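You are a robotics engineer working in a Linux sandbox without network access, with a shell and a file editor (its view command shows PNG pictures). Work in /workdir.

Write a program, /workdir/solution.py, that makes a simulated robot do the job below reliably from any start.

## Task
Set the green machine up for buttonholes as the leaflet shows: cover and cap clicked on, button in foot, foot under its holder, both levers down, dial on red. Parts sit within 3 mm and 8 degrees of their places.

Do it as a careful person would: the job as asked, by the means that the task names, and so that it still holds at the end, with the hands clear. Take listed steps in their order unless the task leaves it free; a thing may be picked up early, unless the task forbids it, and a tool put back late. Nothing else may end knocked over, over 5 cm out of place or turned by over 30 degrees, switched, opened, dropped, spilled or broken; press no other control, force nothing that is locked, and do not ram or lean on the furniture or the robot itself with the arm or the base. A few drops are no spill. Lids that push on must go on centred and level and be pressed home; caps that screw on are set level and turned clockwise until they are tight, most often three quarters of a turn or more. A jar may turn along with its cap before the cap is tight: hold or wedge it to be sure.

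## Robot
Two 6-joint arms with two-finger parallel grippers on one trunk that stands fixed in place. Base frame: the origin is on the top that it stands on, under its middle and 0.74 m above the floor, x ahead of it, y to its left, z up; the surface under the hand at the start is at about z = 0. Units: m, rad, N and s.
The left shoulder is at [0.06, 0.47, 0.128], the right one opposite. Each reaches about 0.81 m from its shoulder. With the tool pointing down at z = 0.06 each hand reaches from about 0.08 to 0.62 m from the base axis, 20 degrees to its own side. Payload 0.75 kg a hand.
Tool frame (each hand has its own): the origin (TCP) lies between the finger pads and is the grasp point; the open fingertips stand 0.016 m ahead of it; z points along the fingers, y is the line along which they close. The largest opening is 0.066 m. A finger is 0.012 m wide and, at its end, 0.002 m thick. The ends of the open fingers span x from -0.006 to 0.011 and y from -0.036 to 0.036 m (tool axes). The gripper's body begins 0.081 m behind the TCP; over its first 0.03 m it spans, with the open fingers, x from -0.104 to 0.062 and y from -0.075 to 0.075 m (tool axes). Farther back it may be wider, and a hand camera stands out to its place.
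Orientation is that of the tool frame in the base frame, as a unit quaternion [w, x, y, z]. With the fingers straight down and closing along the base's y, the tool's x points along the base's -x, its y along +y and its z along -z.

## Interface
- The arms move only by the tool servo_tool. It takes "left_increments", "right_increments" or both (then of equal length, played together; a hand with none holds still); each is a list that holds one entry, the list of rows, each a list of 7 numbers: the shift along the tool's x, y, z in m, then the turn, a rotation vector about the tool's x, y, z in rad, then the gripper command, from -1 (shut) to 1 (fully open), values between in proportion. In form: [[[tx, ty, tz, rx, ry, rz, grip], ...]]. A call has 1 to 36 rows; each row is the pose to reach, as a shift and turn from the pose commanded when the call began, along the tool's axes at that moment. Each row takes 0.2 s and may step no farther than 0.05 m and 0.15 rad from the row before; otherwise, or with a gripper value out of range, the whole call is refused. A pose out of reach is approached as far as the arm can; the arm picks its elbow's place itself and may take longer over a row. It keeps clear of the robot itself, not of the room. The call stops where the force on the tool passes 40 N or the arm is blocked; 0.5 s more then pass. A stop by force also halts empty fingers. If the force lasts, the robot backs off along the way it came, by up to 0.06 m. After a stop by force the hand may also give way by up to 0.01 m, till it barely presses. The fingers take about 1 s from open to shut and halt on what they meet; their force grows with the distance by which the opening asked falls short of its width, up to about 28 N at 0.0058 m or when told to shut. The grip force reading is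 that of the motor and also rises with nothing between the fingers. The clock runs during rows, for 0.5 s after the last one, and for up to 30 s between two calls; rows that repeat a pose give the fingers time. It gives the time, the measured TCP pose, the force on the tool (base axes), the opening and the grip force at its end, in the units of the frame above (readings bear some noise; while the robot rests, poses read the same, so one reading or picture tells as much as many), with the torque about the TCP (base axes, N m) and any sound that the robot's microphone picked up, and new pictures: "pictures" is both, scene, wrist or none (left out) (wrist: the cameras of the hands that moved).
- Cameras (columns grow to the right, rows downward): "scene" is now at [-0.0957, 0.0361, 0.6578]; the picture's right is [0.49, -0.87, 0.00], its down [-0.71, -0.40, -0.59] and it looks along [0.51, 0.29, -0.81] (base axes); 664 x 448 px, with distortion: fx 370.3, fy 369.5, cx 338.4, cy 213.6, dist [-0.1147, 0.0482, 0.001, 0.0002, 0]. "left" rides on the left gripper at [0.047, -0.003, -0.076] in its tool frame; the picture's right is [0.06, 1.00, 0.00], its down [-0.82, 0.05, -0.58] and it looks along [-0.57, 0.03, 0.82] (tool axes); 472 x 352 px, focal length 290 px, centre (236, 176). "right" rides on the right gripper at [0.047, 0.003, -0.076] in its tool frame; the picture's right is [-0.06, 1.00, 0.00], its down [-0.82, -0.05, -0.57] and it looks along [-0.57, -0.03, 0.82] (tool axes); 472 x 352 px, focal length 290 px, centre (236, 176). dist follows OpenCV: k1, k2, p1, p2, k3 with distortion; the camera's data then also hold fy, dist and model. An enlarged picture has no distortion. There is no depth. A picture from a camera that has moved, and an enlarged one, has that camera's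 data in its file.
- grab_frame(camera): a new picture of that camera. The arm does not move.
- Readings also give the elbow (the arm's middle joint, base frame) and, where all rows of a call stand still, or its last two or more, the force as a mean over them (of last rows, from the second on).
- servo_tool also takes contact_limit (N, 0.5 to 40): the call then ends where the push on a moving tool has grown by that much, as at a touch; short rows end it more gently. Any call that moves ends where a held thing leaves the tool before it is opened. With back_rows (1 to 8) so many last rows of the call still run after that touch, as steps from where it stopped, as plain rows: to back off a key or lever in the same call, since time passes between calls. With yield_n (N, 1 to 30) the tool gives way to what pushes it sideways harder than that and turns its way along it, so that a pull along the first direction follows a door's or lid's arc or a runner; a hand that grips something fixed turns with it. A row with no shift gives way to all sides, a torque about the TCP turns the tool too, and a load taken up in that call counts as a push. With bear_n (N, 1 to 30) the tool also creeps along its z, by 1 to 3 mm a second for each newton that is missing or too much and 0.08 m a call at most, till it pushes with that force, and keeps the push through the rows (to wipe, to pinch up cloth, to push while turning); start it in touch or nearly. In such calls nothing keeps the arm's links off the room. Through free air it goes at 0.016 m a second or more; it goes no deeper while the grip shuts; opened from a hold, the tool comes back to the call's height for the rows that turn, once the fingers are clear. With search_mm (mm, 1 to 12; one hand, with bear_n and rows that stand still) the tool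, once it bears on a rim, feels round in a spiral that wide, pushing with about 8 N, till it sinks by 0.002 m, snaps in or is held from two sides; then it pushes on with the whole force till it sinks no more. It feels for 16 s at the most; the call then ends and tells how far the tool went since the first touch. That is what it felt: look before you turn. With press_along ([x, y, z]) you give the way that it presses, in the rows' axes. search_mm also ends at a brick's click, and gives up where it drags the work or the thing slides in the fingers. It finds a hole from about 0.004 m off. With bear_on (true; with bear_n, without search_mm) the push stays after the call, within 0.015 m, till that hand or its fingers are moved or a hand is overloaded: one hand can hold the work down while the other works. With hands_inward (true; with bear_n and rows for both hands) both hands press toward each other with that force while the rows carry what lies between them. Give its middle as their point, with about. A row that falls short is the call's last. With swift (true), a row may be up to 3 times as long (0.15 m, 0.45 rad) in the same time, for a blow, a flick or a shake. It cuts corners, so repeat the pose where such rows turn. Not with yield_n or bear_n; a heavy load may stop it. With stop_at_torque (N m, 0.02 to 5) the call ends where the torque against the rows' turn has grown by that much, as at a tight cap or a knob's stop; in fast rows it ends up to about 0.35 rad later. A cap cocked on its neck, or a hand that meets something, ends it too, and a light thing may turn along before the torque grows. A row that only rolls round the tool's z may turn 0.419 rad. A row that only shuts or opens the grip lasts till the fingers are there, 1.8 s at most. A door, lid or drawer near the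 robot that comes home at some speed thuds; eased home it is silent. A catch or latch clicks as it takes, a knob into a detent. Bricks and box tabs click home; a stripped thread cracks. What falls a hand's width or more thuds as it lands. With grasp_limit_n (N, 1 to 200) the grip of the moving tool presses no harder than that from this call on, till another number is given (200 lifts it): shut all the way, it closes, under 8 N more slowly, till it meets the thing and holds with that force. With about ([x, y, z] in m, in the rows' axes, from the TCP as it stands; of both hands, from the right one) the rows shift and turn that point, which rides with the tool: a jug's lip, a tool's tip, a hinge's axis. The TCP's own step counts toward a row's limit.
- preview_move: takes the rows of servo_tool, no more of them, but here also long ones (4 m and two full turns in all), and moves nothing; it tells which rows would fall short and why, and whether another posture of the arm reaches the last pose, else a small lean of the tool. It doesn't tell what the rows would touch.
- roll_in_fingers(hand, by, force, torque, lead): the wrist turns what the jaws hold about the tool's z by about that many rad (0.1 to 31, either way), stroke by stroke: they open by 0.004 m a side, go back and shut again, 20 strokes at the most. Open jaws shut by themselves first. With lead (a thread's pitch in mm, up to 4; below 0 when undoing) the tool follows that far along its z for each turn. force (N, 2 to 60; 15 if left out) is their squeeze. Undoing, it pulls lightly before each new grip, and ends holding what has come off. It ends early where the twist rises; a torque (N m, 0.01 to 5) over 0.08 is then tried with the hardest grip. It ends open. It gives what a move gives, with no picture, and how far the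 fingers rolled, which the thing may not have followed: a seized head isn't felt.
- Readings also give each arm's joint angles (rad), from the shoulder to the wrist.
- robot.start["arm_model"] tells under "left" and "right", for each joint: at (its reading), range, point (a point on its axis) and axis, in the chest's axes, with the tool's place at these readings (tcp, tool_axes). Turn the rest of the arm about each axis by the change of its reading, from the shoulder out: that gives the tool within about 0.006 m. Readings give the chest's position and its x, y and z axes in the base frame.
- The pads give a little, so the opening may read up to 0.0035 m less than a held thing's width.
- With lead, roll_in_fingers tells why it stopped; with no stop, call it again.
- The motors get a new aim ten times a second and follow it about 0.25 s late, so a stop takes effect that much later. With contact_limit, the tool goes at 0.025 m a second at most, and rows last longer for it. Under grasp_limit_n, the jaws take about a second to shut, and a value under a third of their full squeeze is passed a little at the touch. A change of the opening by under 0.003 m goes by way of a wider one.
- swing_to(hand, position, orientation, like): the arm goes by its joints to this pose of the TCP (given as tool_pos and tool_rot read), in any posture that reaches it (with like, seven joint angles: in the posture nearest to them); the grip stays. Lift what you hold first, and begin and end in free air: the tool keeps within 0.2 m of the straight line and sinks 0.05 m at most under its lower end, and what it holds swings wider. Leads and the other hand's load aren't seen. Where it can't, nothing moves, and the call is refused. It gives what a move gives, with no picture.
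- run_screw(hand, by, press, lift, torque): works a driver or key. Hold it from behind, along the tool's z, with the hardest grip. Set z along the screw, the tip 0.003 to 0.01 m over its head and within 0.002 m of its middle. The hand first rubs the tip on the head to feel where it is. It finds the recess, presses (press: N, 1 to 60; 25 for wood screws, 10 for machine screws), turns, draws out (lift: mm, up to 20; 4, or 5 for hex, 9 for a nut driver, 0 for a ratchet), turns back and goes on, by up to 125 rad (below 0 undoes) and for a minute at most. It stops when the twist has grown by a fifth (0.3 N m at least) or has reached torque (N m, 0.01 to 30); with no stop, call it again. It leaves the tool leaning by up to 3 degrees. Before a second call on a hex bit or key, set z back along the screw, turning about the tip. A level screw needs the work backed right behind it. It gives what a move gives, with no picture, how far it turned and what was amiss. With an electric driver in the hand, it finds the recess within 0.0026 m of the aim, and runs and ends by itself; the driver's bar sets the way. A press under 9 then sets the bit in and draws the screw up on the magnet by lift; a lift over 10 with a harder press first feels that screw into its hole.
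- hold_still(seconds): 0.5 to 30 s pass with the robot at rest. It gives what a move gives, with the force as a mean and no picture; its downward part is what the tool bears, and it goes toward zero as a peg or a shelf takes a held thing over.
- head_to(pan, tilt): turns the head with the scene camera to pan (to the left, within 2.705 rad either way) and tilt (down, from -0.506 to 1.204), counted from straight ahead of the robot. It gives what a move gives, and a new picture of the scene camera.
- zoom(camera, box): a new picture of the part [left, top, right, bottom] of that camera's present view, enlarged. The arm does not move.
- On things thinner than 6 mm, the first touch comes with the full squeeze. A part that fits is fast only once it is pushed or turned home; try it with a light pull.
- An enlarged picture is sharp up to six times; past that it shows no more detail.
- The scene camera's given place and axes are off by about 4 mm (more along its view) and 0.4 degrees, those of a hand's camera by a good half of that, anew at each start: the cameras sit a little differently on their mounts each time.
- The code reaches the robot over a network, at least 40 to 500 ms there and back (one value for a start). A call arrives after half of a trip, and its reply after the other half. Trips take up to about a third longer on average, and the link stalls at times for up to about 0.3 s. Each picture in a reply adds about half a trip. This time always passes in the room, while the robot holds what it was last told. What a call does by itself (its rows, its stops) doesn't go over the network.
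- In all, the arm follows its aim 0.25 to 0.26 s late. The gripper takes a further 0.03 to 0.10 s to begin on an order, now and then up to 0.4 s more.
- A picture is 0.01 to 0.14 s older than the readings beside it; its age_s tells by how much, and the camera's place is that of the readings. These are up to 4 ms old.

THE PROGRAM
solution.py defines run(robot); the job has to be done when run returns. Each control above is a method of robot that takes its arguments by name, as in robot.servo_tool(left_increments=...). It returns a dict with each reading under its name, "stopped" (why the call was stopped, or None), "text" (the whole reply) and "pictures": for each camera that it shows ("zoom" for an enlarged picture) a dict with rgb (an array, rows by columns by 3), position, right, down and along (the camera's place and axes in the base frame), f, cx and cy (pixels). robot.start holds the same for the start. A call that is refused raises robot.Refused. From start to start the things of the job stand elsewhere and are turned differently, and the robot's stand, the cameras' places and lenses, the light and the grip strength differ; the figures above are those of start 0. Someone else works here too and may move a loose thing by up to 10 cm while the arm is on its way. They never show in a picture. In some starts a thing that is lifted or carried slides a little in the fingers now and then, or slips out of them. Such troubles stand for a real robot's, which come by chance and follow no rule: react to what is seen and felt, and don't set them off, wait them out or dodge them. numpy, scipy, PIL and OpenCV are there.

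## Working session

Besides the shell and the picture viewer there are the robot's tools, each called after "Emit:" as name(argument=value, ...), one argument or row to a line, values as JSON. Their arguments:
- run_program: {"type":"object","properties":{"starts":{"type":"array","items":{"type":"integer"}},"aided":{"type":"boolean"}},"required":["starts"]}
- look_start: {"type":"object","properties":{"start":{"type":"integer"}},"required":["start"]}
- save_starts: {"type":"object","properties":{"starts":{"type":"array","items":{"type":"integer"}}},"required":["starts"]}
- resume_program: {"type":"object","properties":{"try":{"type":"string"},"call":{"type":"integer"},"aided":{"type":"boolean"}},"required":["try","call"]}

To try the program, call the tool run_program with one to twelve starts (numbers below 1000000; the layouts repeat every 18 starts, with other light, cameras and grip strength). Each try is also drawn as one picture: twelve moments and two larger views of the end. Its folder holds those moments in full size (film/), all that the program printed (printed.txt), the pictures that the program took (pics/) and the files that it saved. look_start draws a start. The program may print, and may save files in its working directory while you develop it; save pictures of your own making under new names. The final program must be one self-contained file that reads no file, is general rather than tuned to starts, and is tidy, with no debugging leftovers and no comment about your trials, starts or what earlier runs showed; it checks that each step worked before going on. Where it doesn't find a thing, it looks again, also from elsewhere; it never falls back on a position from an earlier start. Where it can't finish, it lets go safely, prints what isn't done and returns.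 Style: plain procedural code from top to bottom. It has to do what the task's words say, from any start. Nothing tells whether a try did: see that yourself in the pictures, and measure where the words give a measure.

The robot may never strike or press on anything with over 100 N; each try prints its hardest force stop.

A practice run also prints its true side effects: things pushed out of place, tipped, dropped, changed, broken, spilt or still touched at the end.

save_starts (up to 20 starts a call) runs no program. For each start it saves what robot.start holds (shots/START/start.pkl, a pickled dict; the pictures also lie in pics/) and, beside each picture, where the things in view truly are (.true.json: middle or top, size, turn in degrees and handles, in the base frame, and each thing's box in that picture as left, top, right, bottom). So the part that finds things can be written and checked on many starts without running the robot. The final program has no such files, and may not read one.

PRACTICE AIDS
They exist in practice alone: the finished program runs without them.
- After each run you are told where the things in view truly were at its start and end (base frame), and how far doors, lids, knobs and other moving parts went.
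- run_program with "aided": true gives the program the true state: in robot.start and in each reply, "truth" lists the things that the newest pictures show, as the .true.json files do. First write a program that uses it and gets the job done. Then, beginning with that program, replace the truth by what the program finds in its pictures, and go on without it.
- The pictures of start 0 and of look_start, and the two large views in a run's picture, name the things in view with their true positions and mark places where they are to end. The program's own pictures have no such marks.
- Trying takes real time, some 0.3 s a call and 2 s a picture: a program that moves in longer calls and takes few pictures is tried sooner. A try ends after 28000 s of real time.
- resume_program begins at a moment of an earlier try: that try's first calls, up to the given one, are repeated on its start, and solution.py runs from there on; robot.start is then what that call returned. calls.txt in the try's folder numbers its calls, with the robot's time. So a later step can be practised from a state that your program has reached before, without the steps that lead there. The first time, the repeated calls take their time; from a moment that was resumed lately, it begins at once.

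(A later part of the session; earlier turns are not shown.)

Emit:
run_program(
  starts=[28,40,41,38,39,42,43,44,45,46,48,49],
  aided=true,
)

```text
start 28: the program ran to its end; ended at 1238 s after 646 calls; force stops 0; side effects: none; picture: runs/035_start28/film.png
truly, at the start (base frame, m): black bobbin basket middle [0.305, 0.224, 0.007], turned -138.0 degrees; plastic bobbin middle [0.25, 0.334, 0.006], turned 72.0 degrees; yellow buttonhole cam middle [0.204, 0.469, 0.008], turned 76.0 degrees; long spool spindle middle [0.353, 0.486, 0.045], turned 71.0 degrees; red felt washer middle [0.46, 0.355, 0.016], turned -75.0 degrees; silk reel middle [0.422, 0.495, 0.027], turned 53.0 degrees; grey sliding foot middle [0.259, 0.066, 0.005], turned -44.0 degrees; coat button middle [0.476, 0.295, 0.017], turned -75.0 degrees; smoked well cover middle [0.1, 0.188, 0.006], turned -8.0 degrees; reel cap middle [0.33, 0.303, 0.008], turned 81.0 degrees; green pattern dial middle [0.335, -0.112, 0.156], turned to -60.0 degrees (shut -60.0, open 60.0); small parts rest middle [0.46, 0.355, 0.01], turned -75.0 degrees; spare machine foot holder middle [0.403, 0.082, 0.114], slid to 0.0 (shut 0.0, open 0.009)
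truly, at the end (base frame, m): yellow buttonhole cam middle [0.399, -0.015, 0.245], turned -91.0 degrees; long spool spindle middle [0.401, -0.109, 0.269], turned -91.0 degrees; silk reel middle [0.401, -0.109, 0.277], turned -139.0 degrees; grey sliding foot middle [0.427, 0.084, 0.077], turned -90.0 degrees; coat button middle [0.476, 0.082, 0.078], turned 133.0 degrees; smoked well cover middle [0.354, 0.081, 0.075], turned -90.0 degrees; reel cap middle [0.401, -0.109, 0.312], turned -142.0 degrees; small parts rest middle [0.46, 0.355, 0.01], turned -75.0 degrees; green pattern dial middle [0.335, -0.112, 0.156], turned to 60.0 degrees (shut -60.0, open 60.0)
truly, parts that move: green pattern dial turns from -60 (shut) to 60 (open) degrees: -60 at the start, -60 to 60 on the way, 60 at the end; spare machine foot holder slides from 0 (shut) to 9 (open) mm: 0 at the start, 0 to 9 on the way, 9 at the end; red trip lever slides from 0 (shut) to 36 (open) mm: 0 at the start, 0 to 36 on the way, 36 at the end; cream lifter lever turns from 0 (shut) to 55 (open) degrees: 0 at the start, 0 to 55 on the way, 55 at the end
cap: the cap is not where it was

start 40: the program ran to its end; ended at 1222 s after 616 calls; force stops 0; side effects: none; picture: runs/035_start40/film.png
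truly, at the start (base frame, m): black bobbin basket middle [0.351, 0.389, 0.007], turned 94.0 degrees; plastic bobbin middle [0.208, 0.095, 0.006], turned 12.0 degrees; yellow buttonhole cam middle [0.421, 0.472, 0.008], turned -145.0 degrees; long spool spindle middle [0.201, 0.527, 0.045], turned 4.0 degrees; red felt washer middle [0.448, 0.299, 0.016], turned -100.0 degrees; silk reel middle [0.338, 0.496, 0.027], turned -87.0 degrees; grey sliding foot middle [0.301, 0.239, 0.005], turned 29.0 degrees; coat button middle [0.437, 0.238, 0.017], turned -100.0 degrees; smoked well cover middle [0.08, 0.176, 0.006], turned 14.0 degrees; reel cap middle [0.162, 0.249, 0.008], turned -55.0 degrees; red trip lever middle [0.433, 0.107, 0.132], slid to 0.0 (shut 0.0, open 0.036); spare machine foot holder middle [0.403, 0.082, 0.114], slid to 0.0 (shut 0.0, open 0.009); cream lifter lever middle [0.376, 0.012, 0.153], turned to 0.0 degrees (shut 0.0, open 55.0); green pattern dial middle [0.335, -0.112, 0.156], turned to -60.0 degrees (shut -60.0, open 60.0); small parts rest middle [0.448, 0.299, 0.01], turned -100.0 degrees; buttonhole leaflet middle [0.621, 0.362, 0.133], turned -90.0 degrees
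truly, at the end (base frame, m): yellow buttonhole cam middle [0.399, -0.015, 0.245], turned -90.0 degrees; long spool spindle middle [0.401, -0.109, 0.269], turned 124.0 degrees; red felt washer middle [0.401, -0.108, 0.248], turned 97.0 degrees; silk reel middle [0.401, -0.109, 0.277], turned 47.0 degrees; grey sliding foot middle [0.426, 0.083, 0.077], turned -90.0 degrees; coat button middle [0.476, 0.08, 0.078], turned 154.0 degrees; smoked well cover middle [0.354, 0.081, 0.075], turned -90.0 degrees; reel cap middle [0.401, -0.109, 0.312], turned 84.0 degrees; green pattern dial middle [0.335, -0.112, 0.156], turned to 60.0 degrees (shut -60.0, open 60.0); small parts rest middle [0.448, 0.299, 0.01], turned -100.0 degrees; buttonhole leaflet middle [0.621, 0.362, 0.133], turned -90.0 degrees
truly, parts that move: red trip lever slides from 0 (shut) to 36 (open) mm: 0 at the start, 0 to 36 on the way, 36 at the end; spare machine foot holder slides from 0 (shut) to 9 (open) mm: 0 at the start, 0 to 9 on the way, 9 at the end; cream lifter lever turns from 0 (shut) to 55 (open) degrees: 0 at the start, 0 to 55 on the way, 55 at the end; green pattern dial turns from -60 (shut) to 60 (open) degrees: -60 at the start, -60 to 60 on the way, 60 at the end

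start 41: the program ran to its end; ended at 1428 s after 761 calls; force stops 0; side effects: none; picture: runs/035_start41/film.png
truly, at the start (base frame, m): black bobbin basket middle [0.221, 0.449, 0.007], turned 30.0 degrees; plastic bobbin middle [0.396, 0.292, 0.006], turned -3.0 degrees; yellow buttonhole cam middle [0.451, 0.206, 0.008], turned 123.0 degrees; long spool spindle middle [0.156, 0.309, 0.045], turned -55.0 degrees; red felt washer middle [0.396, 0.41, 0.016], turned -99.0 degrees; silk reel middle [0.244, 0.326, 0.027], turned 147.0 degrees; grey sliding foot middle [0.319, 0.23, 0.005], turned 4.0 degrees; coat button middle [0.386, 0.349, 0.017], turned -99.0 degrees; smoked well cover middle [0.092, 0.079, 0.006], turned -34.0 degrees; reel cap middle [0.098, 0.312, 0.008], turned -91.0 degrees; spare machine foot holder middle [0.403, 0.082, 0.114], slid to 0.0 (shut 0.0, open 0.009); green pattern dial middle [0.335, -0.112, 0.156], turned to -60.0 degrees (shut -60.0, open 60.0); small parts rest middle [0.396, 0.41, 0.01], turned -99.0 degrees; cream lifter lever middle [0.376, 0.012, 0.153], turned to 0.0 degrees (shut 0.0, open 55.0); buttonhole leaflet middle [0.609, 0.354, 0.133], turned -89.0 degrees
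truly, at the end (base frame, m): yellow buttonhole cam middle [0.399, -0.014, 0.245], turned -89.0 degrees; long spool spindle middle [0.401, -0.108, 0.269], turned 88.0 degrees; red felt washer middle [0.401, -0.109, 0.248], turned 78.0 degrees; silk reel middle [0.401, -0.109, 0.277], turned -126.0 degrees; grey sliding foot middle [0.426, 0.084, 0.077], turned -90.0 degrees; coat button middle [0.475, 0.082, 0.078], turned -1.0 degrees; smoked well cover middle [0.354, 0.082, 0.075], turned -90.0 degrees; reel cap middle [0.401, -0.108, 0.312], turned 59.0 degrees; small parts rest middle [0.396, 0.41, 0.01], turned -99.0 degrees; green pattern dial middle [0.335, -0.112, 0.156], turned to 60.0 degrees (shut -60.0, open 60.0); buttonhole leaflet middle [0.609, 0.354, 0.133], turned -89.0 degrees
truly, parts that move: spare machine foot holder slides from 0 (shut) to 9 (open) mm: 0 at the start, 0 to 9 on the way, 9 at the end; green pattern dial turns from -60 (shut) to 60 (open) degrees: -60 at the start, -60 to 60 on the way, 60 at the end; cream lifter lever turns from 0 (shut) to 55 (open) degrees: 0 at the start, 0 to 55 on the way, 55 at the end; red trip lever slides from 0 (shut) to 36 (open) mm: 0 at the start, 0 to 36 on the way, 36 at the end
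the foot does not sit right and is put on anew

start 38: the program ran to its end; ended at 1292 s after 665 calls; force stops 0; side effects: none; picture: runs/035_start38/film.png
truly, at the start (base frame, m): black bobbin basket middle [0.12, 0.209, 0.007], turned 71.0 degrees; plastic bobbin middle [0.24, 0.442, 0.006], turned -12.0 degrees; yellow buttonhole cam middle [0.232, 0.363, 0.008], turned 46.0 degrees; long spool spindle middle [0.383, 0.414, 0.045], turned 86.0 degrees; red felt washer middle [0.376, 0.283, 0.016], turned -93.0 degrees; silk reel middle [0.307, 0.212, 0.027], turned -157.0 degrees; grey sliding foot middle [0.243, 0.082, 0.005], turned -166.0 degrees; coat button middle [0.374, 0.222, 0.017], turned -93.0 degrees; smoked well cover middle [0.232, 0.231, 0.006], turned -158.0 degrees; reel cap middle [0.311, 0.266, 0.008], turned 102.0 degrees; green pattern dial middle [0.285, -0.162, 0.156], turned to -60.0 degrees (shut -60.0, open 60.0); red trip lever middle [0.383, 0.057, 0.132], slid to 0.0 (shut 0.0, open 0.036); small parts rest middle [0.376, 0.283, 0.01], turned -93.0 degrees; buttonhole leaflet middle [0.571, 0.312, 0.133], turned -90.0 degrees; cream lifter lever middle [0.326, -0.038, 0.153], turned to 0.0 degrees (shut 0.0, open 55.0)
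truly, at the end (base frame, m): yellow buttonhole cam middle [0.349, -0.065, 0.245], turned -89.0 degrees; long spool spindle middle [0.351, -0.159, 0.269], turned -107.0 degrees; silk reel middle [0.352, -0.159, 0.277], turned 54.0 degrees; grey sliding foot middle [0.376, 0.034, 0.077], turned -90.0 degrees; coat button middle [0.426, 0.033, 0.078], turned 137.0 degrees; smoked well cover middle [0.304, 0.032, 0.075], turned -90.0 degrees; reel cap middle [0.351, -0.159, 0.312], turned 30.0 degrees; green pattern dial middle [0.285, -0.162, 0.156], turned to 60.0 degrees (shut -60.0, open 60.0); small parts rest middle [0.376, 0.283, 0.01], turned -93.0 degrees; buttonhole leaflet middle [0.571, 0.312, 0.133], turned -90.0 degrees
truly, parts that move: green pattern dial turns from -60 (shut) to 60 (open) degrees: -60 at the start, -60 to 60 on the way, 60 at the end; red trip lever slides from 0 (shut) to 36 (open) mm: 0 at the start, 0 to 36 on the way, 36 at the end; cream lifter lever turns from 0 (shut) to 55 (open) degrees: 0 at the start, 0 to 55 on the way, 55 at the end; spare machine foot holder slides from 0 (shut) to 9 (open) mm: 0 at the start, 0 to 9 on the way, 9 at the end
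the foot does not sit right and is put on anew

start 39: the program ran to its end; ended at 1252 s after 674 calls; force stops 0; side effects: none; picture: runs/035_start39/film.png
truly, at the start (base frame, m): black bobbin basket middle [0.241, 0.406, 0.007], turned -58.0 degrees; plastic bobbin middle [0.148, 0.307, 0.006], turned 166.0 degrees; yellow buttonhole cam middle [0.257, 0.253, 0.008], turned -4.0 degrees; long spool spindle middle [0.156, 0.217, 0.047], turned 9.0 degrees; red felt washer middle [0.375, 0.34, 0.016], turned -87.0 degrees; silk reel middle [0.238, 0.325, 0.027], turned 42.0 degrees; grey sliding foot middle [0.213, 0.093, 0.005], turned 109.0 degrees; coat button middle [0.378, 0.278, 0.017], turned -87.0 degrees; smoked well cover middle [0.142, 0.197, 0.006], turned -123.0 degrees; reel cap middle [0.24, 0.166, 0.008], turned 98.0 degrees; green pattern dial middle [0.285, -0.162, 0.156], turned to -60.0 degrees (shut -60.0, open 60.0); red trip lever middle [0.383, 0.057, 0.132], slid to 0.0 (shut 0.0, open 0.036); small parts rest middle [0.375, 0.34, 0.01], turned -87.0 degrees; buttonhole leaflet middle [0.533, 0.247, 0.133], turned -86.0 degrees; spare machine foot holder middle [0.353, 0.032, 0.114], slid to 0.0 (shut 0.0, open 0.009); cream lifter lever middle [0.326, -0.038, 0.153], turned to 0.0 degrees (shut 0.0, open 55.0)
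truly, at the end (base frame, m): yellow buttonhole cam middle [0.349, -0.064, 0.245], turned -90.0 degrees; long spool spindle middle [0.351, -0.158, 0.269], turned 177.0 degrees; red felt washer middle [0.352, -0.158, 0.248], turned 20.0 degrees; silk reel middle [0.352, -0.158, 0.277], turned -108.0 degrees; grey sliding foot middle [0.376, 0.033, 0.077], turned -90.0 degrees; coat button middle [0.426, 0.031, 0.078], turned 154.0 degrees; smoked well cover middle [0.304, 0.032, 0.075], turned -90.0 degrees; reel cap middle [0.351, -0.158, 0.312], turned 98.0 degrees; green pattern dial middle [0.285, -0.162, 0.156], turned to 60.0 degrees (shut -60.0, open 60.0); small parts rest middle [0.375, 0.34, 0.01], turned -87.0 degrees; buttonhole leaflet middle [0.533, 0.247, 0.133], turned -86.0 degrees
truly, parts that move: green pattern dial turns from -60 (shut) to 60 (open) degrees: -60 at the start, -60 to 60 on the way, 60 at the end; red trip lever slides from 0 (shut) to 36 (open) mm: 0 at the start, 0 to 36 on the way, 36 at the end; spare machine foot holder slides from 0 (shut) to 9 (open) mm: 0 at the start, 0 to 9 on the way, 9 at the end; cream lifter lever turns from 0 (shut) to 55 (open) degrees: 0 at the start, 0 to 55 on the way, 55 at the end

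start 42: the program ran to its end; ended at 1094 s after 587 calls; force stops 0; side effects: none; picture: runs/035_start42/film.png
truly, at the start (base frame, m): black bobbin basket middle [0.155, 0.236, 0.007], turned 9.0 degrees; plastic bobbin middle [0.489, 0.465, 0.006], turned 74.0 degrees; yellow buttonhole cam middle [0.142, -0.008, 0.008], turned 85.0 degrees; long spool spindle middle [0.079, 0.225, 0.045], turned -59.0 degrees; red felt washer middle [0.348, 0.307, 0.016], turned -72.0 degrees; silk reel middle [0.197, 0.341, 0.027], turned -117.0 degrees; grey sliding foot middle [0.26, 0.185, 0.005], turned -89.0 degrees; coat button middle [0.367, 0.248, 0.017], turned -72.0 degrees; smoked well cover middle [0.104, 0.158, 0.006], turned 23.0 degrees; reel cap middle [0.033, 0.298, 0.008], turned -163.0 degrees; green pattern dial middle [0.285, -0.162, 0.156], turned to -60.0 degrees (shut -60.0, open 60.0); red trip lever middle [0.383, 0.057, 0.132], slid to 0.0 (shut 0.0, open 0.036); small parts rest middle [0.348, 0.307, 0.01], turned -72.0 degrees; spare machine foot holder middle [0.353, 0.032, 0.114], slid to 0.0 (shut 0.0, open 0.009); buttonhole leaflet middle [0.543, 0.193, 0.133], turned -84.0 degrees; cream lifter lever middle [0.326, -0.038, 0.153], turned to 0.0 degrees (shut 0.0, open 55.0)
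truly, at the end (base frame, m): yellow buttonhole cam middle [0.349, -0.064, 0.245], turned -90.0 degrees; long spool spindle middle [0.351, -0.158, 0.269], turned -134.0 degrees; red felt washer middle [0.351, -0.159, 0.248], turned 136.0 degrees; silk reel middle [0.351, -0.159, 0.277], turned 79.0 degrees; grey sliding foot middle [0.377, 0.034, 0.077], turned -90.0 degrees; coat button middle [0.427, 0.032, 0.078], turned 142.0 degrees; smoked well cover middle [0.304, 0.032, 0.075], turned -90.0 degrees; reel cap middle [0.351, -0.158, 0.312], turned -54.0 degrees; green pattern dial middle [0.285, -0.162, 0.156], turned to 60.0 degrees (shut -60.0, open 60.0); small parts rest middle [0.348, 0.307, 0.01], turned -72.0 degrees
truly, parts that move: green pattern dial turns from -60 (shut) to 60 (open) degrees: -60 at the start, -60 to 60 on the way, 60 at the end; red trip lever slides from 0 (shut) to 36 (open) mm: 0 at the start, 0 to 36 on the way, 36 at the end; spare machine foot holder slides from 0 (shut) to 9 (open) mm: 0 at the start, 0 to 9 on the way, 9 at the end; cream lifter lever turns from 0 (shut) to 55 (open) degrees: 0 at the start, 0 to 55 on the way, 55 at the end

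start 43: the program ran to its end; ended at 1186 s after 601 calls; force stops 0; side effects: none; picture: runs/035_start43/film.png
truly, at the start (base frame, m): black bobbin basket middle [0.254, 0.312, 0.007], turned -179.0 degrees; plastic bobbin middle [0.306, 0.263, 0.006], turned -78.0 degrees; yellow buttonhole cam middle [0.383, 0.157, 0.008], turned 98.0 degrees; long spool spindle middle [0.426, 0.471, 0.045], turned -62.0 degrees; red felt washer middle [0.382, 0.317, 0.016], turned -90.0 degrees; silk reel middle [0.153, 0.047, 0.027], turned -66.0 degrees; grey sliding foot middle [0.231, 0.144, 0.005], turned 27.0 degrees; coat button middle [0.382, 0.254, 0.017], turned -90.0 degrees; smoked well cover middle [0.153, 0.3, 0.006], turned 78.0 degrees; reel cap middle [0.438, 0.246, 0.008], turned -98.0 degrees; green pattern dial middle [0.285, -0.162, 0.156], turned to -60.0 degrees (shut -60.0, open 60.0); red trip lever middle [0.383, 0.057, 0.132], slid to 0.0 (shut 0.0, open 0.036); small parts rest middle [0.382, 0.317, 0.01], turned -90.0 degrees; spare machine foot holder middle [0.353, 0.032, 0.114], slid to 0.0 (shut 0.0, open 0.009); buttonhole leaflet middle [0.576, 0.294, 0.133], turned -91.0 degrees; cream lifter lever middle [0.326, -0.038, 0.153], turned to 0.0 degrees (shut 0.0, open 55.0)
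truly, at the end (base frame, m): yellow buttonhole cam middle [0.349, -0.064, 0.245], turned -90.0 degrees; long spool spindle middle [0.351, -0.158, 0.269], turned 145.0 degrees; red felt washer middle [0.351, -0.158, 0.248], turned 120.0 degrees; silk reel middle [0.351, -0.159, 0.277], turned -126.0 degrees; grey sliding foot middle [0.376, 0.034, 0.077], turned -90.0 degrees; coat button middle [0.426, 0.033, 0.078], turned 139.0 degrees; smoked well cover middle [0.304, 0.032, 0.075], turned -90.0 degrees; reel cap middle [0.351, -0.158, 0.312], turned 6.0 degrees; green pattern dial middle [0.285, -0.162, 0.156], turned to 60.0 degrees (shut -60.0, open 60.0); small parts rest middle [0.382, 0.316, 0.01], turned -90.0 degrees; buttonhole leaflet middle [0.576, 0.294, 0.133], turned -91.0 degrees
truly, parts that move: green pattern dial turns from -60 (shut) to 60 (open) degrees: -60 at the start, -60 to 60 on the way, 60 at the end; red trip lever slides from 0 (shut) to 36 (open) mm: 0 at the start, 0 to 36 on the way, 36 at the end; spare machine foot holder slides from 0 (shut) to 9 (open) mm: 0 at the start, 0 to 9 on the way, 9 at the end; cream lifter lever turns from 0 (shut) to 55 (open) degrees: 0 at the start, 0 to 55 on the way, 55 at the end

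start 44: the program ran to its end; ended at 1583 s after 747 calls; force stops 0; side effects: none; picture: runs/035_start44/film.png
truly, at the start (base frame, m): black bobbin basket middle [0.331, 0.191, 0.007], turned -93.0 degrees; plastic bobbin middle [0.286, 0.357, 0.006], turned -153.0 degrees; yellow buttonhole cam middle [0.251, 0.474, 0.008], turned 10.0 degrees; long spool spindle middle [0.203, 0.274, 0.045], turned 114.0 degrees; red felt washer middle [0.365, 0.32, 0.016], turned -96.0 degrees; silk reel middle [0.395, 0.129, 0.027], turned -137.0 degrees; grey sliding foot middle [0.213, 0.114, 0.005], turned -72.0 degrees; coat button middle [0.358, 0.258, 0.017], turned -96.0 degrees; smoked well cover middle [0.281, 0.28, 0.006], turned 84.0 degrees; reel cap middle [0.165, 0.342, 0.008], turned -1.0 degrees; green pattern dial middle [0.285, -0.162, 0.156], turned to -60.0 degrees (shut -60.0, open 60.0); small parts rest middle [0.365, 0.32, 0.01], turned -96.0 degrees; red trip lever middle [0.383, 0.057, 0.132], slid to 0.0 (shut 0.0, open 0.036); spare machine foot holder middle [0.353, 0.032, 0.114], slid to 0.0 (shut 0.0, open 0.009); buttonhole leaflet middle [0.56, 0.292, 0.133], turned -87.0 degrees; cream lifter lever middle [0.326, -0.038, 0.153], turned to 0.0 degrees (shut 0.0, open 55.0)
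truly, at the end (base frame, m): yellow buttonhole cam middle [0.349, -0.065, 0.245], turned -90.0 degrees; long spool spindle middle [0.351, -0.158, 0.269], turned -36.0 degrees; silk reel middle [0.352, -0.159, 0.277], turned 0.0 degrees; grey sliding foot middle [0.376, 0.033, 0.077], turned -90.0 degrees; coat button middle [0.425, 0.031, 0.078], turned 138.0 degrees; smoked well cover middle [0.304, 0.032, 0.075], turned -90.0 degrees; reel cap middle [0.351, -0.158, 0.312], turned -152.0 degrees; green pattern dial middle [0.285, -0.162, 0.156], turned to 60.0 degrees (shut -60.0, open 60.0); small parts rest middle [0.365, 0.32, 0.01], turned -96.0 degrees; buttonhole leaflet middle [0.56, 0.292, 0.133], turned -87.0 degrees
truly, parts that move: green pattern dial turns from -60 (shut) to 60 (open) degrees: -60 at the start, -60 to 60 on the way, 60 at the end; red trip lever slides from 0 (shut) to 36 (open) mm: 0 at the start, 0 to 36 on the way, 36 at the end; spare machine foot holder slides from 0 (shut) to 9 (open) mm: 0 at the start, 0 to 9 on the way, 9 at the end; cream lifter lever turns from 0 (shut) to 55 (open) degrees: 0 at the start, 0 to 55 on the way, 55 at the end
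cam: the cam slipped out of the fingers
cam: no fitting grip on the cam

start 45: the program ran to its end; ended at 1077 s after 569 calls; force stops 0; side effects: none; picture: runs/035_start45/film.png
truly, at the start (base frame, m): black bobbin basket middle [0.228, 0.374, 0.007], turned 93.0 degrees; plastic bobbin middle [0.154, 0.172, 0.006], turned 171.0 degrees; yellow buttonhole cam middle [0.383, 0.462, 0.008], turned -167.0 degrees; long spool spindle middle [0.166, 0.052, 0.045], turned -25.0 degrees; red felt washer middle [0.37, 0.306, 0.016], turned -103.0 degrees; silk reel middle [0.242, 0.059, 0.027], turned -65.0 degrees; grey sliding foot middle [0.233, 0.124, 0.005], turned 89.0 degrees; coat button middle [0.355, 0.245, 0.017], turned -103.0 degrees; smoked well cover middle [0.068, 0.303, 0.006], turned -87.0 degrees; reel cap middle [0.227, 0.192, 0.008], turned 13.0 degrees; green pattern dial middle [0.285, -0.162, 0.156], turned to -60.0 degrees (shut -60.0, open 60.0); small parts rest middle [0.37, 0.306, 0.01], turned -103.0 degrees; red trip lever middle [0.383, 0.057, 0.132], slid to 0.0 (shut 0.0, open 0.036); buttonhole leaflet middle [0.555, 0.259, 0.133], turned -96.0 degrees; spare machine foot holder middle [0.353, 0.032, 0.114], slid to 0.0 (shut 0.0, open 0.009)
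truly, at the end (base frame, m): yellow buttonhole cam middle [0.349, -0.064, 0.245], turned -90.0 degrees; long spool spindle middle [0.351, -0.158, 0.269], turned -87.0 degrees; silk reel middle [0.351, -0.159, 0.277], turned -23.0 degrees; grey sliding foot middle [0.377, 0.033, 0.077], turned -91.0 degrees; coat button middle [0.427, 0.031, 0.077], turned 158.0 degrees; smoked well cover middle [0.304, 0.031, 0.076], turned -90.0 degrees; reel cap middle [0.351, -0.158, 0.312], turned -49.0 degrees; green pattern dial middle [0.285, -0.162, 0.156], turned to 60.0 degrees (shut -60.0, open 60.0); small parts rest middle [0.37, 0.306, 0.01], turned -103.0 degrees; buttonhole leaflet middle [0.555, 0.259, 0.133], turned -96.0 degrees
truly, parts that move: green pattern dial turns from -60 (shut) to 60 (open) degrees: -60 at the start, -60 to 60 on the way, 60 at the end; red trip lever slides from 0 (shut) to 36 (open) mm: 0 at the start, 0 to 36 on the way, 36 at the end; spare machine foot holder slides from 0 (shut) to 9 (open) mm: 0 at the start, 0 to 9 on the way, 8.9 at the end; cream lifter lever turns from 0 (shut) to 55 (open) degrees: 0 at the start, 0 to 55 on the way, 54.3 at the end

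start 46: the program ran to its end; ended at 1145 s after 630 calls; force stops 0; side effects: none; picture: runs/035_start46/film.png
truly, at the start (base frame, m): black bobbin basket middle [0.305, 0.224, 0.007], turned -138.0 degrees; plastic bobbin middle [0.25, 0.334, 0.006], turned 72.0 degrees; yellow buttonhole cam middle [0.204, 0.469, 0.008], turned 76.0 degrees; long spool spindle middle [0.353, 0.486, 0.045], turned 71.0 degrees; red felt washer middle [0.46, 0.355, 0.016], turned -75.0 degrees; silk reel middle [0.422, 0.495, 0.027], turned 53.0 degrees; grey sliding foot middle [0.259, 0.066, 0.005], turned -44.0 degrees; coat button middle [0.476, 0.295, 0.017], turned -75.0 degrees; smoked well cover middle [0.1, 0.188, 0.006], turned -8.0 degrees; reel cap middle [0.33, 0.303, 0.008], turned 81.0 degrees; green pattern dial middle [0.335, -0.112, 0.156], turned to -60.0 degrees (shut -60.0, open 60.0); red trip lever middle [0.433, 0.107, 0.132], slid to 0.0 (shut 0.0, open 0.036); small parts rest middle [0.46, 0.355, 0.01], turned -75.0 degrees; spare machine foot holder middle [0.403, 0.082, 0.114], slid to 0.0 (shut 0.0, open 0.009)
truly, at the end (base frame, m): yellow buttonhole cam middle [0.399, -0.014, 0.245], turned -90.0 degrees; long spool spindle middle [0.401, -0.108, 0.269], turned -164.0 degrees; red felt washer middle [0.4, -0.109, 0.248], turned 61.0 degrees; silk reel middle [0.4, -0.109, 0.277], turned -171.0 degrees; grey sliding foot middle [0.426, 0.084, 0.077], turned -90.0 degrees; coat button middle [0.476, 0.083, 0.077], turned 138.0 degrees; smoked well cover middle [0.354, 0.082, 0.076], turned -90.0 degrees; reel cap middle [0.401, -0.108, 0.312], turned -136.0 degrees; small parts rest middle [0.46, 0.355,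 0.01], turned -75.0 degrees; green pattern dial middle [0.335, -0.112, 0.156], turned to 60.0 degrees (shut -60.0, open 60.0)
truly, parts that move: green pattern dial turns from -60 (shut) to 60 (open) degrees: -60 at the start, -60 to 60 on the way, 60 at the end; red trip lever slides from 0 (shut) to 36 (open) mm: 0 at the start, 0 to 36 on the way, 36 at the end; spare machine foot holder slides from 0 (shut) to 9 (open) mm: 0 at the start, 0 to 9 on the way, 8.9 at the end; cream lifter lever turns from 0 (shut) to 55 (open) degrees: 0 at the start, 0 to 55 on the way, 54.4 at the end

start 48: the program ran to its end; ended at 2062 s after 921 calls; force stops 0; side effects: none; picture: runs/035_start48/film.png
truly, at the start (base frame, m): black bobbin basket middle [0.41, 0.481, 0.007], turned 64.0 degrees; plastic bobbin middle [0.224, 0.252, 0.006], turned -32.0 degrees; yellow buttonhole cam middle [0.214, 0.422, 0.008], turned -78.0 degrees; long spool spindle middle [0.139, 0.201, 0.047], turned -45.0 degrees; red felt washer middle [0.382, 0.296, 0.016], turned -86.0 degrees; silk reel middle [0.442, 0.288, 0.027], turned 84.0 degrees; grey sliding foot middle [0.196, 0.314, 0.005], turned 83.0 degrees; coat button middle [0.386, 0.234, 0.017], turned -86.0 degrees; smoked well cover middle [0.133, 0.195, 0.006], turned -54.0 degrees; reel cap middle [0.216, 0.126, 0.008], turned 101.0 degrees; green pattern dial middle [0.285, -0.162, 0.156], turned to -60.0 degrees (shut -60.0, open 60.0); small parts rest middle [0.382, 0.296, 0.01], turned -86.0 degrees; buttonhole leaflet middle [0.571, 0.312, 0.133], turned -90.0 degrees; red trip lever middle [0.383, 0.057, 0.132], slid to 0.0 (shut 0.0, open 0.036)
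truly, at the end (base frame, m): yellow buttonhole cam middle [0.349, -0.064, 0.245], turned -90.0 degrees; long spool spindle middle [0.351, -0.159, 0.269], turned 176.0 degrees; silk reel middle [0.352, -0.159, 0.277], turned -65.0 degrees; grey sliding foot middle [0.371, 0.028, 0.077], turned -117.0 degrees; coat button middle [0.414, 0.004, 0.078], turned 19.0 degrees; smoked well cover middle [0.304, 0.032, 0.075], turned -90.0 degrees; reel cap middle [0.351, -0.159, 0.312], turned 121.0 degrees; green pattern dial middle [0.285, -0.162, 0.156], turned to -60.0 degrees (shut -60.0, open 60.0); small parts rest middle [0.382, 0.296, 0.01], turned -86.0 degrees; buttonhole leaflet middle [0.571, 0.312, 0.133], turned -90.0 degrees
truly, parts that move: green pattern dial turns from -60 (shut) to 60 (open) degrees: -60 at the start, -60 to -60 on the way, -60 at the end; red trip lever slides from 0 (shut) to 36 (open) mm: 0 at the start, 0 to 0 on the way, 0 at the end; cream lifter lever turns from 0 (shut) to 55 (open) degrees: 0 at the start, 0 to 55 on the way, 0 at the end; spare machine foot holder slides from 0 (shut) to 9 (open) mm: 0 at the start, 0 to 9 on the way, 0 at the end
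the button does not sit right and is put on anew
button: the button could not be taken off the machine
button: the button could not be taken off the machine
button: the button is not where it was
button: no room to take the button
button: no room to take the button
button: no room to take the button
button: no room to take the button
Stopped: the step with the button kept failing. Not done: button, trip, dial.

start 49: the program ran to its end; ended at 1474 s after 677 calls; force stops 0; side effects: none; picture: runs/035_start49/film.png
truly, at the start (base frame, m): black bobbin basket middle [0.173, 0.315, 0.007], turned 40.0 degrees; plastic bobbin middle [0.284, 0.388, 0.006], turned 81.0 degrees; yellow buttonhole cam middle [0.044, 0.322, 0.008], turned 32.0 degrees; long spool spindle middle [0.335, 0.472, 0.045], turned -157.0 degrees; red felt washer middle [0.373, 0.333, 0.016], turned -80.0 degrees; silk reel middle [0.237, 0.321, 0.027], turned 94.0 degrees; grey sliding foot middle [0.203, 0.114, 0.005], turned 91.0 degrees; coat button middle [0.384, 0.272, 0.017], turned -80.0 degrees; smoked well cover middle [0.363, 0.161, 0.006], turned 11.0 degrees; reel cap middle [0.185, 0.211, 0.008], turned -101.0 degrees; green pattern dial middle [0.285, -0.162, 0.156], turned to -60.0 degrees (shut -60.0, open 60.0); red trip lever middle [0.383, 0.057, 0.132], slid to 0.0 (shut 0.0, open 0.036); small parts rest middle [0.373, 0.333, 0.01], turned -80.0 degrees; spare machine foot holder middle [0.353, 0.032, 0.114], slid to 0.0 (shut 0.0, open 0.009); buttonhole leaflet middle [0.554, 0.278, 0.133], turned -90.0 degrees; cream lifter lever middle [0.326, -0.038, 0.153], turned to 0.0 degrees (shut 0.0, open 55.0)
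truly, at the end (base frame, m): yellow buttonhole cam middle [0.349, -0.064, 0.245], turned -90.0 degrees; long spool spindle middle [0.351, -0.159, 0.269], turned 65.0 degrees; silk reel middle [0.35, -0.159, 0.277], turned -71.0 degrees; grey sliding foot middle [0.377, 0.034, 0.077], turned -90.0 degrees; coat button middle [0.426, 0.033, 0.078], turned 140.0 degrees; smoked well cover middle [0.304, 0.032, 0.075], turned -90.0 degrees; reel cap middle [0.351, -0.159, 0.312], turned -130.0 degrees; green pattern dial middle [0.285, -0.162, 0.156], turned to 60.0 degrees (shut -60.0, open 60.0); small parts rest middle [0.373, 0.333, 0.01], turned -80.0 degrees; buttonhole leaflet middle [0.554, 0.278, 0.133], turned -90.0 degrees
truly, parts that move: green pattern dial turns from -60 (shut) to 60 (open) degrees: -60 at the start, -60 to 60 on the way, 60 at the end; red trip lever slides from 0 (shut) to 36 (open) mm: 0 at the start, 0 to 36 on the way, 36 at the end; spare machine foot holder slides from 0 (shut) to 9 (open) mm: 0 at the start, 0 to 9 on the way, 9 at the end; cream lifter lever turns from 0 (shut) to 55 (open) degrees: 0 at the start, 0 to 55 on the way, 54.8 at the end
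foot: the foot slipped out of the fingers
```

```bash
cd /workdir
awk '/== lifter/,/== trip/' runs/035_start48/detail.txt | cut -c1-210 | head -75
```

```text
== lifter call 590 attempt 0
  #97 sight machine 0.71 tool [ 1.7  0.4 -1.4] 0.3 
  #97 control lifter -0.006 truth 0.0
    ! 1397.8 heard: click
  #98 sight machine 0.69 tool [-0.1 -0.2 -0.3] 0.2 
  #98 control lifter 0.999 truth 55.0
== button call 599 attempt 0
  #99 sight rest 0.96 tool [0.2 0.6 0.4] 0.2 at [383.  294.8   0. ] 4 truth [383.8 292.5] z0 yaw4 tilt0
  #99 sight button 0.82 tool [ 0.  -0.2  0.1] 0.0 at [387.4 232.4  14. ] 92 truth [387.8 230.5] z14 yaw4 tilt0
  #100 sight rest 0.95 tool [ 0.2 -0.   0.3] 0.1 at [382.6 294.3   0. ] 4 truth [383.8 292.5] z0 yaw4 tilt0
  #100 sight button 0.82 tool [0.1 0.  0.3] 0.1 at [387.1 231.9  14. ] 93 truth [387.8 230.5] z14 yaw4 tilt0
  #101 feel 0.76 gap 18.6 d [-2.2  0.3  2.5] [-0.  -0.4 -0.1] at [386.2 232.9  39.7] yaw93 tilt0.5 truth [385.8 231.5] z43 yaw4 tilt0
  took button ('left', True) lean -35
  #102 feel 0.69 gap 18.6 d [-0.2  0.   0.3] [ 0.  -0.1  0. ] at [428.5  43.7 103.5] yaw-27 tilt0.2 truth [428.8  40.5] z109 yaw-116 tilt1
  #102 sight machine 0.56 tool [ 0.1 -1.9  2.6] 0.6 
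  #102 sight foot 0.76 tool [-0.2 -0.4 -0. ] 0.2 at [377.6  29.3  72.4] 1 truth [377.8  30.5] z72 yaw1 tilt0
  #103 feel 0.75 gap 18.6 d [-0.   0.   0.1] [-0.   0.1  0. ] at [429.6  30.6  89.9] yaw-27 tilt0.8 truth [429.8  29.5] z92 yaw-117 tilt1
  #103 sight machine 0.74 tool [0.2 0.2 0.2] 0.1 
  #103 sight foot 0.77 tool [-0.1 -0.1  0. ] 0.0 at [377.7  29.4  72.4] 1 truth [377.8  30.5] z72 yaw1 tilt0
  #104 feel 0.76 gap 18.4 d [-0. -0.  0.] [ 0. -0.  0.] at [427.4  30.2  83.9] yaw-27 tilt0.6 truth [427.8  29.5] z87 yaw-116 tilt0
  #104 sight machine 0.66 tool [-0.   0.1  0.1] 0.0 
  #104 sight foot 0.76 tool [-0.1 -0.1 -0.1] 0.0 at [377.7  29.5  72.4] 2 truth [377.8  30.5] z72 yaw1 tilt0
  release [ 0.1 -0.5  8.6] tilt 0.7
  #105 sight machine 0.71 tool [0.2 0.2 0.1] 0.2 
  #105 sight foot 0.78 tool [0. 0. 0.] 0.0 at [377.7  29.6  72.4] 2 truth [377.8  30.5] z72 yaw1 tilt0
  #105 seat button mets [0.71, 0.78, 0.67] [ 2.1 -2.8  0.1] [ 0.2 -0.1 89.9] seat [427.2  31.1  75.3] truth [428.8  26.5] z75 yaw-116 tilt12
PRINT the button does not sit right and is put on anew
  #106 sight machine 0.80 tool [ 0.3 -0.1 -0.1] 0.0 
  #106 sight foot 0.80 tool [-0.2 -0.  -0.4] 0.1 at [377.9  29.5  72.4] 2 truth [377.8  30.5] z72 yaw1 tilt0
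  #106 seat button mets [0.8, 0.8, 0.7, 0.86] [-3.4 -2.5 -2.1] [-7.6 -1.2  0.2] seat [427.4  31.2  75.3] truth [428.8  26.5] z75 yaw-116 tilt12
    ! 1555.9 stopped in row 4 (left hand): the held thing left the tool; the commanded pose is now the measured one
  CLOSE button False [0.0, 27.0, 0.0, 27.0]
  #107 sight machine 0.72 tool [ 1.1 -0.3 -0.3] 0.2 
  #107 sight foot 0.78 tool [-0.2  0.1 -0.8] 0.1 at [378.2  24.1  72.4] -8 truth [377.8  25.5] z72 yaw-8 tilt0
  #107 seat button mets [0.72, 0.78, 0.43, 0.47] [ 0.8 -0.6 -0.4] [ 0.   0.  59.3] seat [427.2  17.7  75.3] truth [426.8  16.5] z75 yaw-152 tilt0
    ! 1628.9 stopped in row 1 (left hand): the held thing left the tool; the commanded pose is now the measured one
  CLOSE button False [0.0, 26.9, 0.0, 27.0]
  #108 sight machine 0.74 tool [ 0.1 -0.2 -0.1] 0.1 
  #108 sight foot 0.74 tool [-0.2  0.1 -0.7] 0.1 at [378.2  23.8  72.4] -8 truth [377.8  25.5] z72 yaw-8 tilt0
  #108 seat button mets [0.74, 0.74, 0.47, 0.51] [-0.9 -0.7 -0.3] [   0.1   -0.  -115.1] seat [427.3  17.   75.3] truth [426.8  15.5] z75 yaw-175 tilt0
  CLOSE button False [0.0, 25.8, 0.0, 27.0]
PRINT button: the button could not be taken off the machine
== button call 752 attempt 1
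  #109 sight machine 0.49 tool [0. 0. 0.] 0.0 
  #109 sight foot 0.57 tool [ 0.5 -0.3  0. ] 0.1 at [378.8  33.6  72.4] 8 truth [377.8  35.5] z72 yaw8 tilt0
  #109 seat button mets [0.49, 0.57, 0.75, 0.78] [0.3 0.9 0. ] [-0.1  0.1 -0.6] seat [427.8  40.3  75.3] truth [426.8  40.5] z75 yaw-176 tilt0
    ! 1757.2 stopped in row 1 (left hand): the held thing left the tool; the commanded pose is now the measured one
  CLOSE button False [0.0, 27.0, 0.0, 27.0]
  #110 sight machine 0.56 tool [ 1.2  0.7 -0.6] 0.2 
  #110 sight foot 0.60 tool [-0.2  0.3 -0.6] 0.1 at [380.4  24.7  72.4] -6 truth [378.8  26.5] z72 yaw-6 tilt0
  #110 seat button mets [0.56, 0.6, 0.55, 0.59] [ 0.3 -0.1  0.1] [ -0.1   0.2 -24.6] seat [429.6  19.8  75.3] truth [427.8  18.5] z75 yaw161 tilt0
    ! 1842.7 heard: click
    ! 1860.2 stopped in row 1 (left hand): the held thing left the tool; the commanded pose is now the measured one
  CLOSE button False [0.0, 26.7, 0.0, 26.9]
  #111 sight machine 0.51 tool [ 1.   0.4 -0.5] 0.2 
  #111 sight foot 0.56 tool [ 0.2  0.1 -0.1] 0.0 at [379.6  23.5  72.4] -8 truth [376.8  25.5] z72 yaw-9 tilt0
  #111 seat button mets [0.51, 0.56, 0.46, 0.48] [-0.4 -0.3  0.2] [-0.1  0.1 69.5] seat [428.7  16.8  75.3] truth [424.8  15.5] z75 yaw138 tilt0
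  CLOSE button False [0.0, 27.0, 0.0, 27.0]
PRINT button: the button could not be taken off the machine
== button call 872 attempt 2
  #112 sight machine 0.91 tool [-0.6  1.   2. ] 0.8 
  #113 sight machine 0.72 tool [ 1.  -0.8 -1. ] 0.4 
  #114 sight machine 0.33 tool [0. 0. 0.] 0.0 
  #115 sight machine 0.72 tool [-5.7 -1.  -8.6] 1.1 
  #116 sight machine 0.69 tool [ 1.6  1.8 -2.5] 0.9 
  #117 sight machine 0.72 tool [ 0.4 -1.5  3.1] 0.5 
  #117 sight foot 0.40 tool [0. 0. 0.] 0.0 at [379.6  23.5  72.4] -8 truth [372.8  24.5] z72 yaw-27 tilt0
  #117 seat button mets [0.72, 0.4, 0.25, 0.51] None seat [428.7  16.8  75.3] truth [415.8   0.5] z75 yaw109 tilt0
PRINT button: the button is not where it was
== button call 897 attempt 3
  find [('button', None)]
  #118 sight machine 0.00 tool [0. 0. 0.] 0.0 
  find [('button', [425.0, -39.0, 0.0])]
PRINT button: no room to take the button
== button call 905 attempt 4
```

```bash
cd /workdir; awk '/== cam/,/== spindle/' runs/035_start44/detail.txt | cut -c1-190 | head -70
```

```text
== cam call 131 attempt 0
  #22 sight cam 0.82 tool [-1.2 -2.3 -1. ] 0.3 at [243.7 469.3   0. ] 102 truth [247.9 472.4] z0 yaw100 tilt0
  #23 sight cam 0.76 tool [-0.1 -0.1 -0.1] 0.1 at [243.7 469.4   0. ] 103 truth [247.9 472.4] z0 yaw100 tilt0
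    ! 332.9 stopped in row 5 (left hand): the held thing left the tool; the commanded pose is now the measured one
PRINT cam: the cam slipped out of the fingers
== cam call 152 attempt 1
  find [('cam', [246.0, 468.0, 0.0])]
  #24 sight cam 0.80 tool [-0.1 -0.7 -0.2] 0.1 at [246.3 470.2   0. ] 103 truth [250.9 474.4] z0 yaw103 tilt0
  #25 sight cam 0.72 tool [ 0.   0.  -0.1] 0.0 at [246.2 470.    0. ] 104 truth [250.9 474.4] z0 yaw103 tilt0
  #26 feel 0.72 gap 34.6 d [-0.3  0.1  0.7] [ 0.2  0.6 -0.2] at [248.  470.1  30.7] yaw104 tilt1.6 truth [251.9 474.4] z31 yaw103 tilt2
  took cam ('left', False) lean -12
  #27 feel 0.75 gap 34.6 d [-0.1 -0.1  0.2] [-0.1  0.   0.2] at [219.6 210.8  29.7] yaw0 tilt0.1 truth [222.9 210.4] z31 yaw-1 tilt1
  over [220.2 210.7   4.9] tilt 0.4
  down [219.5 212.9  -1.3] tilt 1.1
  release [219.5 212.9  -1.3] tilt 1.1
  #28 sight cam 0.75 tool [ 0.1 -0.   0.2] 0.0 at [219.2 213.    0. ] 1 truth [222.9 212.4] z0 yaw-1 tilt0
  #29 sight cam 0.72 tool [-0.1 -0.   0. ] 0.1 at [219.2 213.    0. ] -1 truth [222.9 212.4] z0 yaw-1 tilt0
  #30 sight cam 0.70 tool [-0.1 -0.  -0.2] 0.1 at [219.2 212.9   0. ] 1 truth [222.9 212.4] z0 yaw-1 tilt0
  #31 feel 0.63 gap 34.6 d [0.3 0.1 0.5] [ 0.  -0.1 -0.4] at [217.9 211.4  29.7] yaw1 tilt1.3 truth [220.9 211.4] z30 yaw-1 tilt1
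  took cam ('left', False) lean -12
  #32 feel 0.76 gap 34.6 d [-0.6 -0.1  0.8] [-0.1  0.6  0.8] at [220.4 210.8  28.7] yaw-0 tilt0.8 truth [223.9 210.4] z30 yaw-2 tilt0
  over [221.1 209.8   4.8] tilt 0.2
  down [219.8 212.2  -1.2] tilt 0.9
  release [219.8 212.2  -1.2] tilt 0.9
  #33 sight cam 0.73 tool [-0.1 -0.1 -0.1] 0.1 at [219.8 212.2   0. ] 0 truth [222.9 211.4] z0 yaw-1 tilt0
  #34 sight cam 0.79 tool [-4.9  0.1 -1. ] 0.3 at [221.6 211.4   0. ] -0 truth [222.9 211.4] z0 yaw-1 tilt0
  #35 sight cam 0.76 tool [ 0.7 -0.1  0.5] 0.1 at [220.  211.5   0. ] 1 truth [222.9 211.4] z0 yaw-1 tilt0
  #36 sight cam 0.77 tool [-0.1  0.   0.1] 0.0 at [220.3 211.4   0. ] 0 truth [222.9 211.4] z0 yaw-1 tilt0
  #37 feel 0.83 gap 34.6 d [-0.4  0.1  0.7] [0.1 0.4 0.3] at [221.  210.6  31.1] yaw0 tilt0.6 truth [223.9 211.4] z32 yaw-1 tilt1
  took cam ('left', False) lean -12
  #38 feel 0.83 gap 34.6 d [ 0. -0. -0.] [-0.   0.  -0.1] at [220.1 209.9  30.2] yaw-0 tilt0.4 truth [222.9 210.4] z31 yaw-1 tilt1
  over [219.8 210.6   4.9] tilt 0.1
  down [218.4 212.9  -0.7] tilt 1.1
  release [218.4 212.9  -0.7] tilt 1.1
  #39 sight cam 0.77 tool [ 0.  -0.   0.1] 0.0 at [218.3 212.8   0. ] 1 truth [221.9 213.4] z0 yaw-1 tilt0
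  #40 sight cam 0.77 tool [-0.  -0.   0.1] 0.0 at [218.4 212.7   0. ] 0 truth [221.9 213.4] z0 yaw-1 tilt0
  #41 sight cam 0.78 tool [-0.1  0.1 -0.1] 0.0 at [218.6 212.5   0. ] 0 truth [221.9 213.4] z0 yaw-1 tilt0
  #42 feel 0.82 gap 34.6 d [-0.1  0.   0.4] [ 0.2  0.5 -0. ] at [218.7 214.5  30.6] yaw0 tilt0.3 truth [221.9 215.4] z32 yaw-1 tilt0
  took cam ('left', False) lean -12
  #43 feel 0.83 gap 34.6 d [ 0. -0.  0.] [-0.  0.  0.] at [220.6 209.3  30. ] yaw-0 tilt0.2 truth [222.9 209.4] z31 yaw-1 tilt1
  over [218.4 210.7   5. ] tilt 0.3
  down [217.3 212.5  -0.5] tilt 0.9
  release [217.3 212.5  -0.5] tilt 0.9
  #44 sight cam 0.76 tool [ 0.1 -0.   0.1] 0.0 at [216.9 212.6   0. ] 1 truth [219.9 212.4] z0 yaw-1 tilt0
PRINT cam: no fitting grip on the cam
== cam call 254 attempt 2
  #45 sight machine 0.92 tool [ 0.2 -0.3  0.3] 0.6 
  #46 sight machine 0.75 tool [0.5 0.2 0.1] 0.5 
  #47 sight machine 0.46 tool [0. 0. 0.] 0.0 
  #48 sight machine 0.85 tool [1.3 0.4 2.3] 0.7 
  #49 sight machine 0.66 tool [-0.2  0.7 -1.2] 0.4 
  #50 sight cam 0.76 tool [-0.5  0.  -0.5] 0.1 at [217.5 213.    0. ] 1 truth [219.9 212.4] z0 yaw-1 tilt0
  #51 sight cam 0.78 tool [-0.2  0.2 -0. ] 0.1 at [217.3 212.4   0. ] -0 truth [219.9 212.4] z0 yaw-1 tilt0
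  #52 feel 0.81 gap 34.6 d [0. 0. 0.] [ 0.1  0.4 -0.4] at [216.2 212.3  30.2] yaw0 tilt0.8 truth [218.9 212.4] z31 yaw0 tilt1
  took cam ('left', False) lean -12
  #53 feel 0.81 gap 34.6 d [ 0. -0. -0.] [ 0.1  0.1 -0.1] at [220.8 211.1  31.4] yaw-0 tilt0.3 truth [222.9 211.4] z32 yaw-1 tilt0
  over [217.4 208.9   4.6] tilt 0.3
  down [216.5 210.5  -0.4] tilt 0.8
  release [216.5 210.5  -0.4] tilt 0.8
  #54 sight cam 0.76 tool [0.7 0.4 0.1] 0.1 at [214.4 209.3   0. ] 0 truth [216.9 208.4] z0 yaw-1 tilt0
  #55 sight cam 0.76 tool [-1.9  0.1 -0.8] 0.1 at [215.1 207.9   0. ] -1 truth [216.9 208.4] z0 yaw-1 tilt0
  #56 sight cam 0.77 tool [-0.   0.2  0.1] 0.0 at [215.1 207.4   0. ] -1 truth [216.9 208.4] z0 yaw-1 tilt0
  #57 feel 0.79 gap 34.6 d [-0.5  0.   0.7] [ 0.1  0.1 -0.2] at [214.5 205.7  11.1] yaw-1 tilt0.8 truth [215.9 207.4] z12 yaw-1 tilt1
  took cam ('right', True) lean -30
  #58 feel 0.78 gap 34.6 d [ 0.  -0.1 -0.2] [ 0.2 -0.2  0.1] at [ 345.6 -119.5  269.1] yaw0 tilt0.4 truth [ 342.9 -120.6] z267 yaw0 tilt0
  #58 sight machine 0.88 tool [-0.8 -0.6 -0.5] 0.4 
  #59 feel 0.73 gap 34.6 d [-0.  -0.   0.1] [ 0.2 -0.2 -0.3] at [346.8 -63.5 251.8] yaw1 tilt0.2 truth [345.9 -64.6] z251 yaw1 tilt1
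  #59 sight machine 0.83 tool [0.  0.2 0.3] 0.0 
  over [-0.9 -1.3 11. ] tilt 0.4
  down [-0.  -0.6  1.6] tilt 1.3
```

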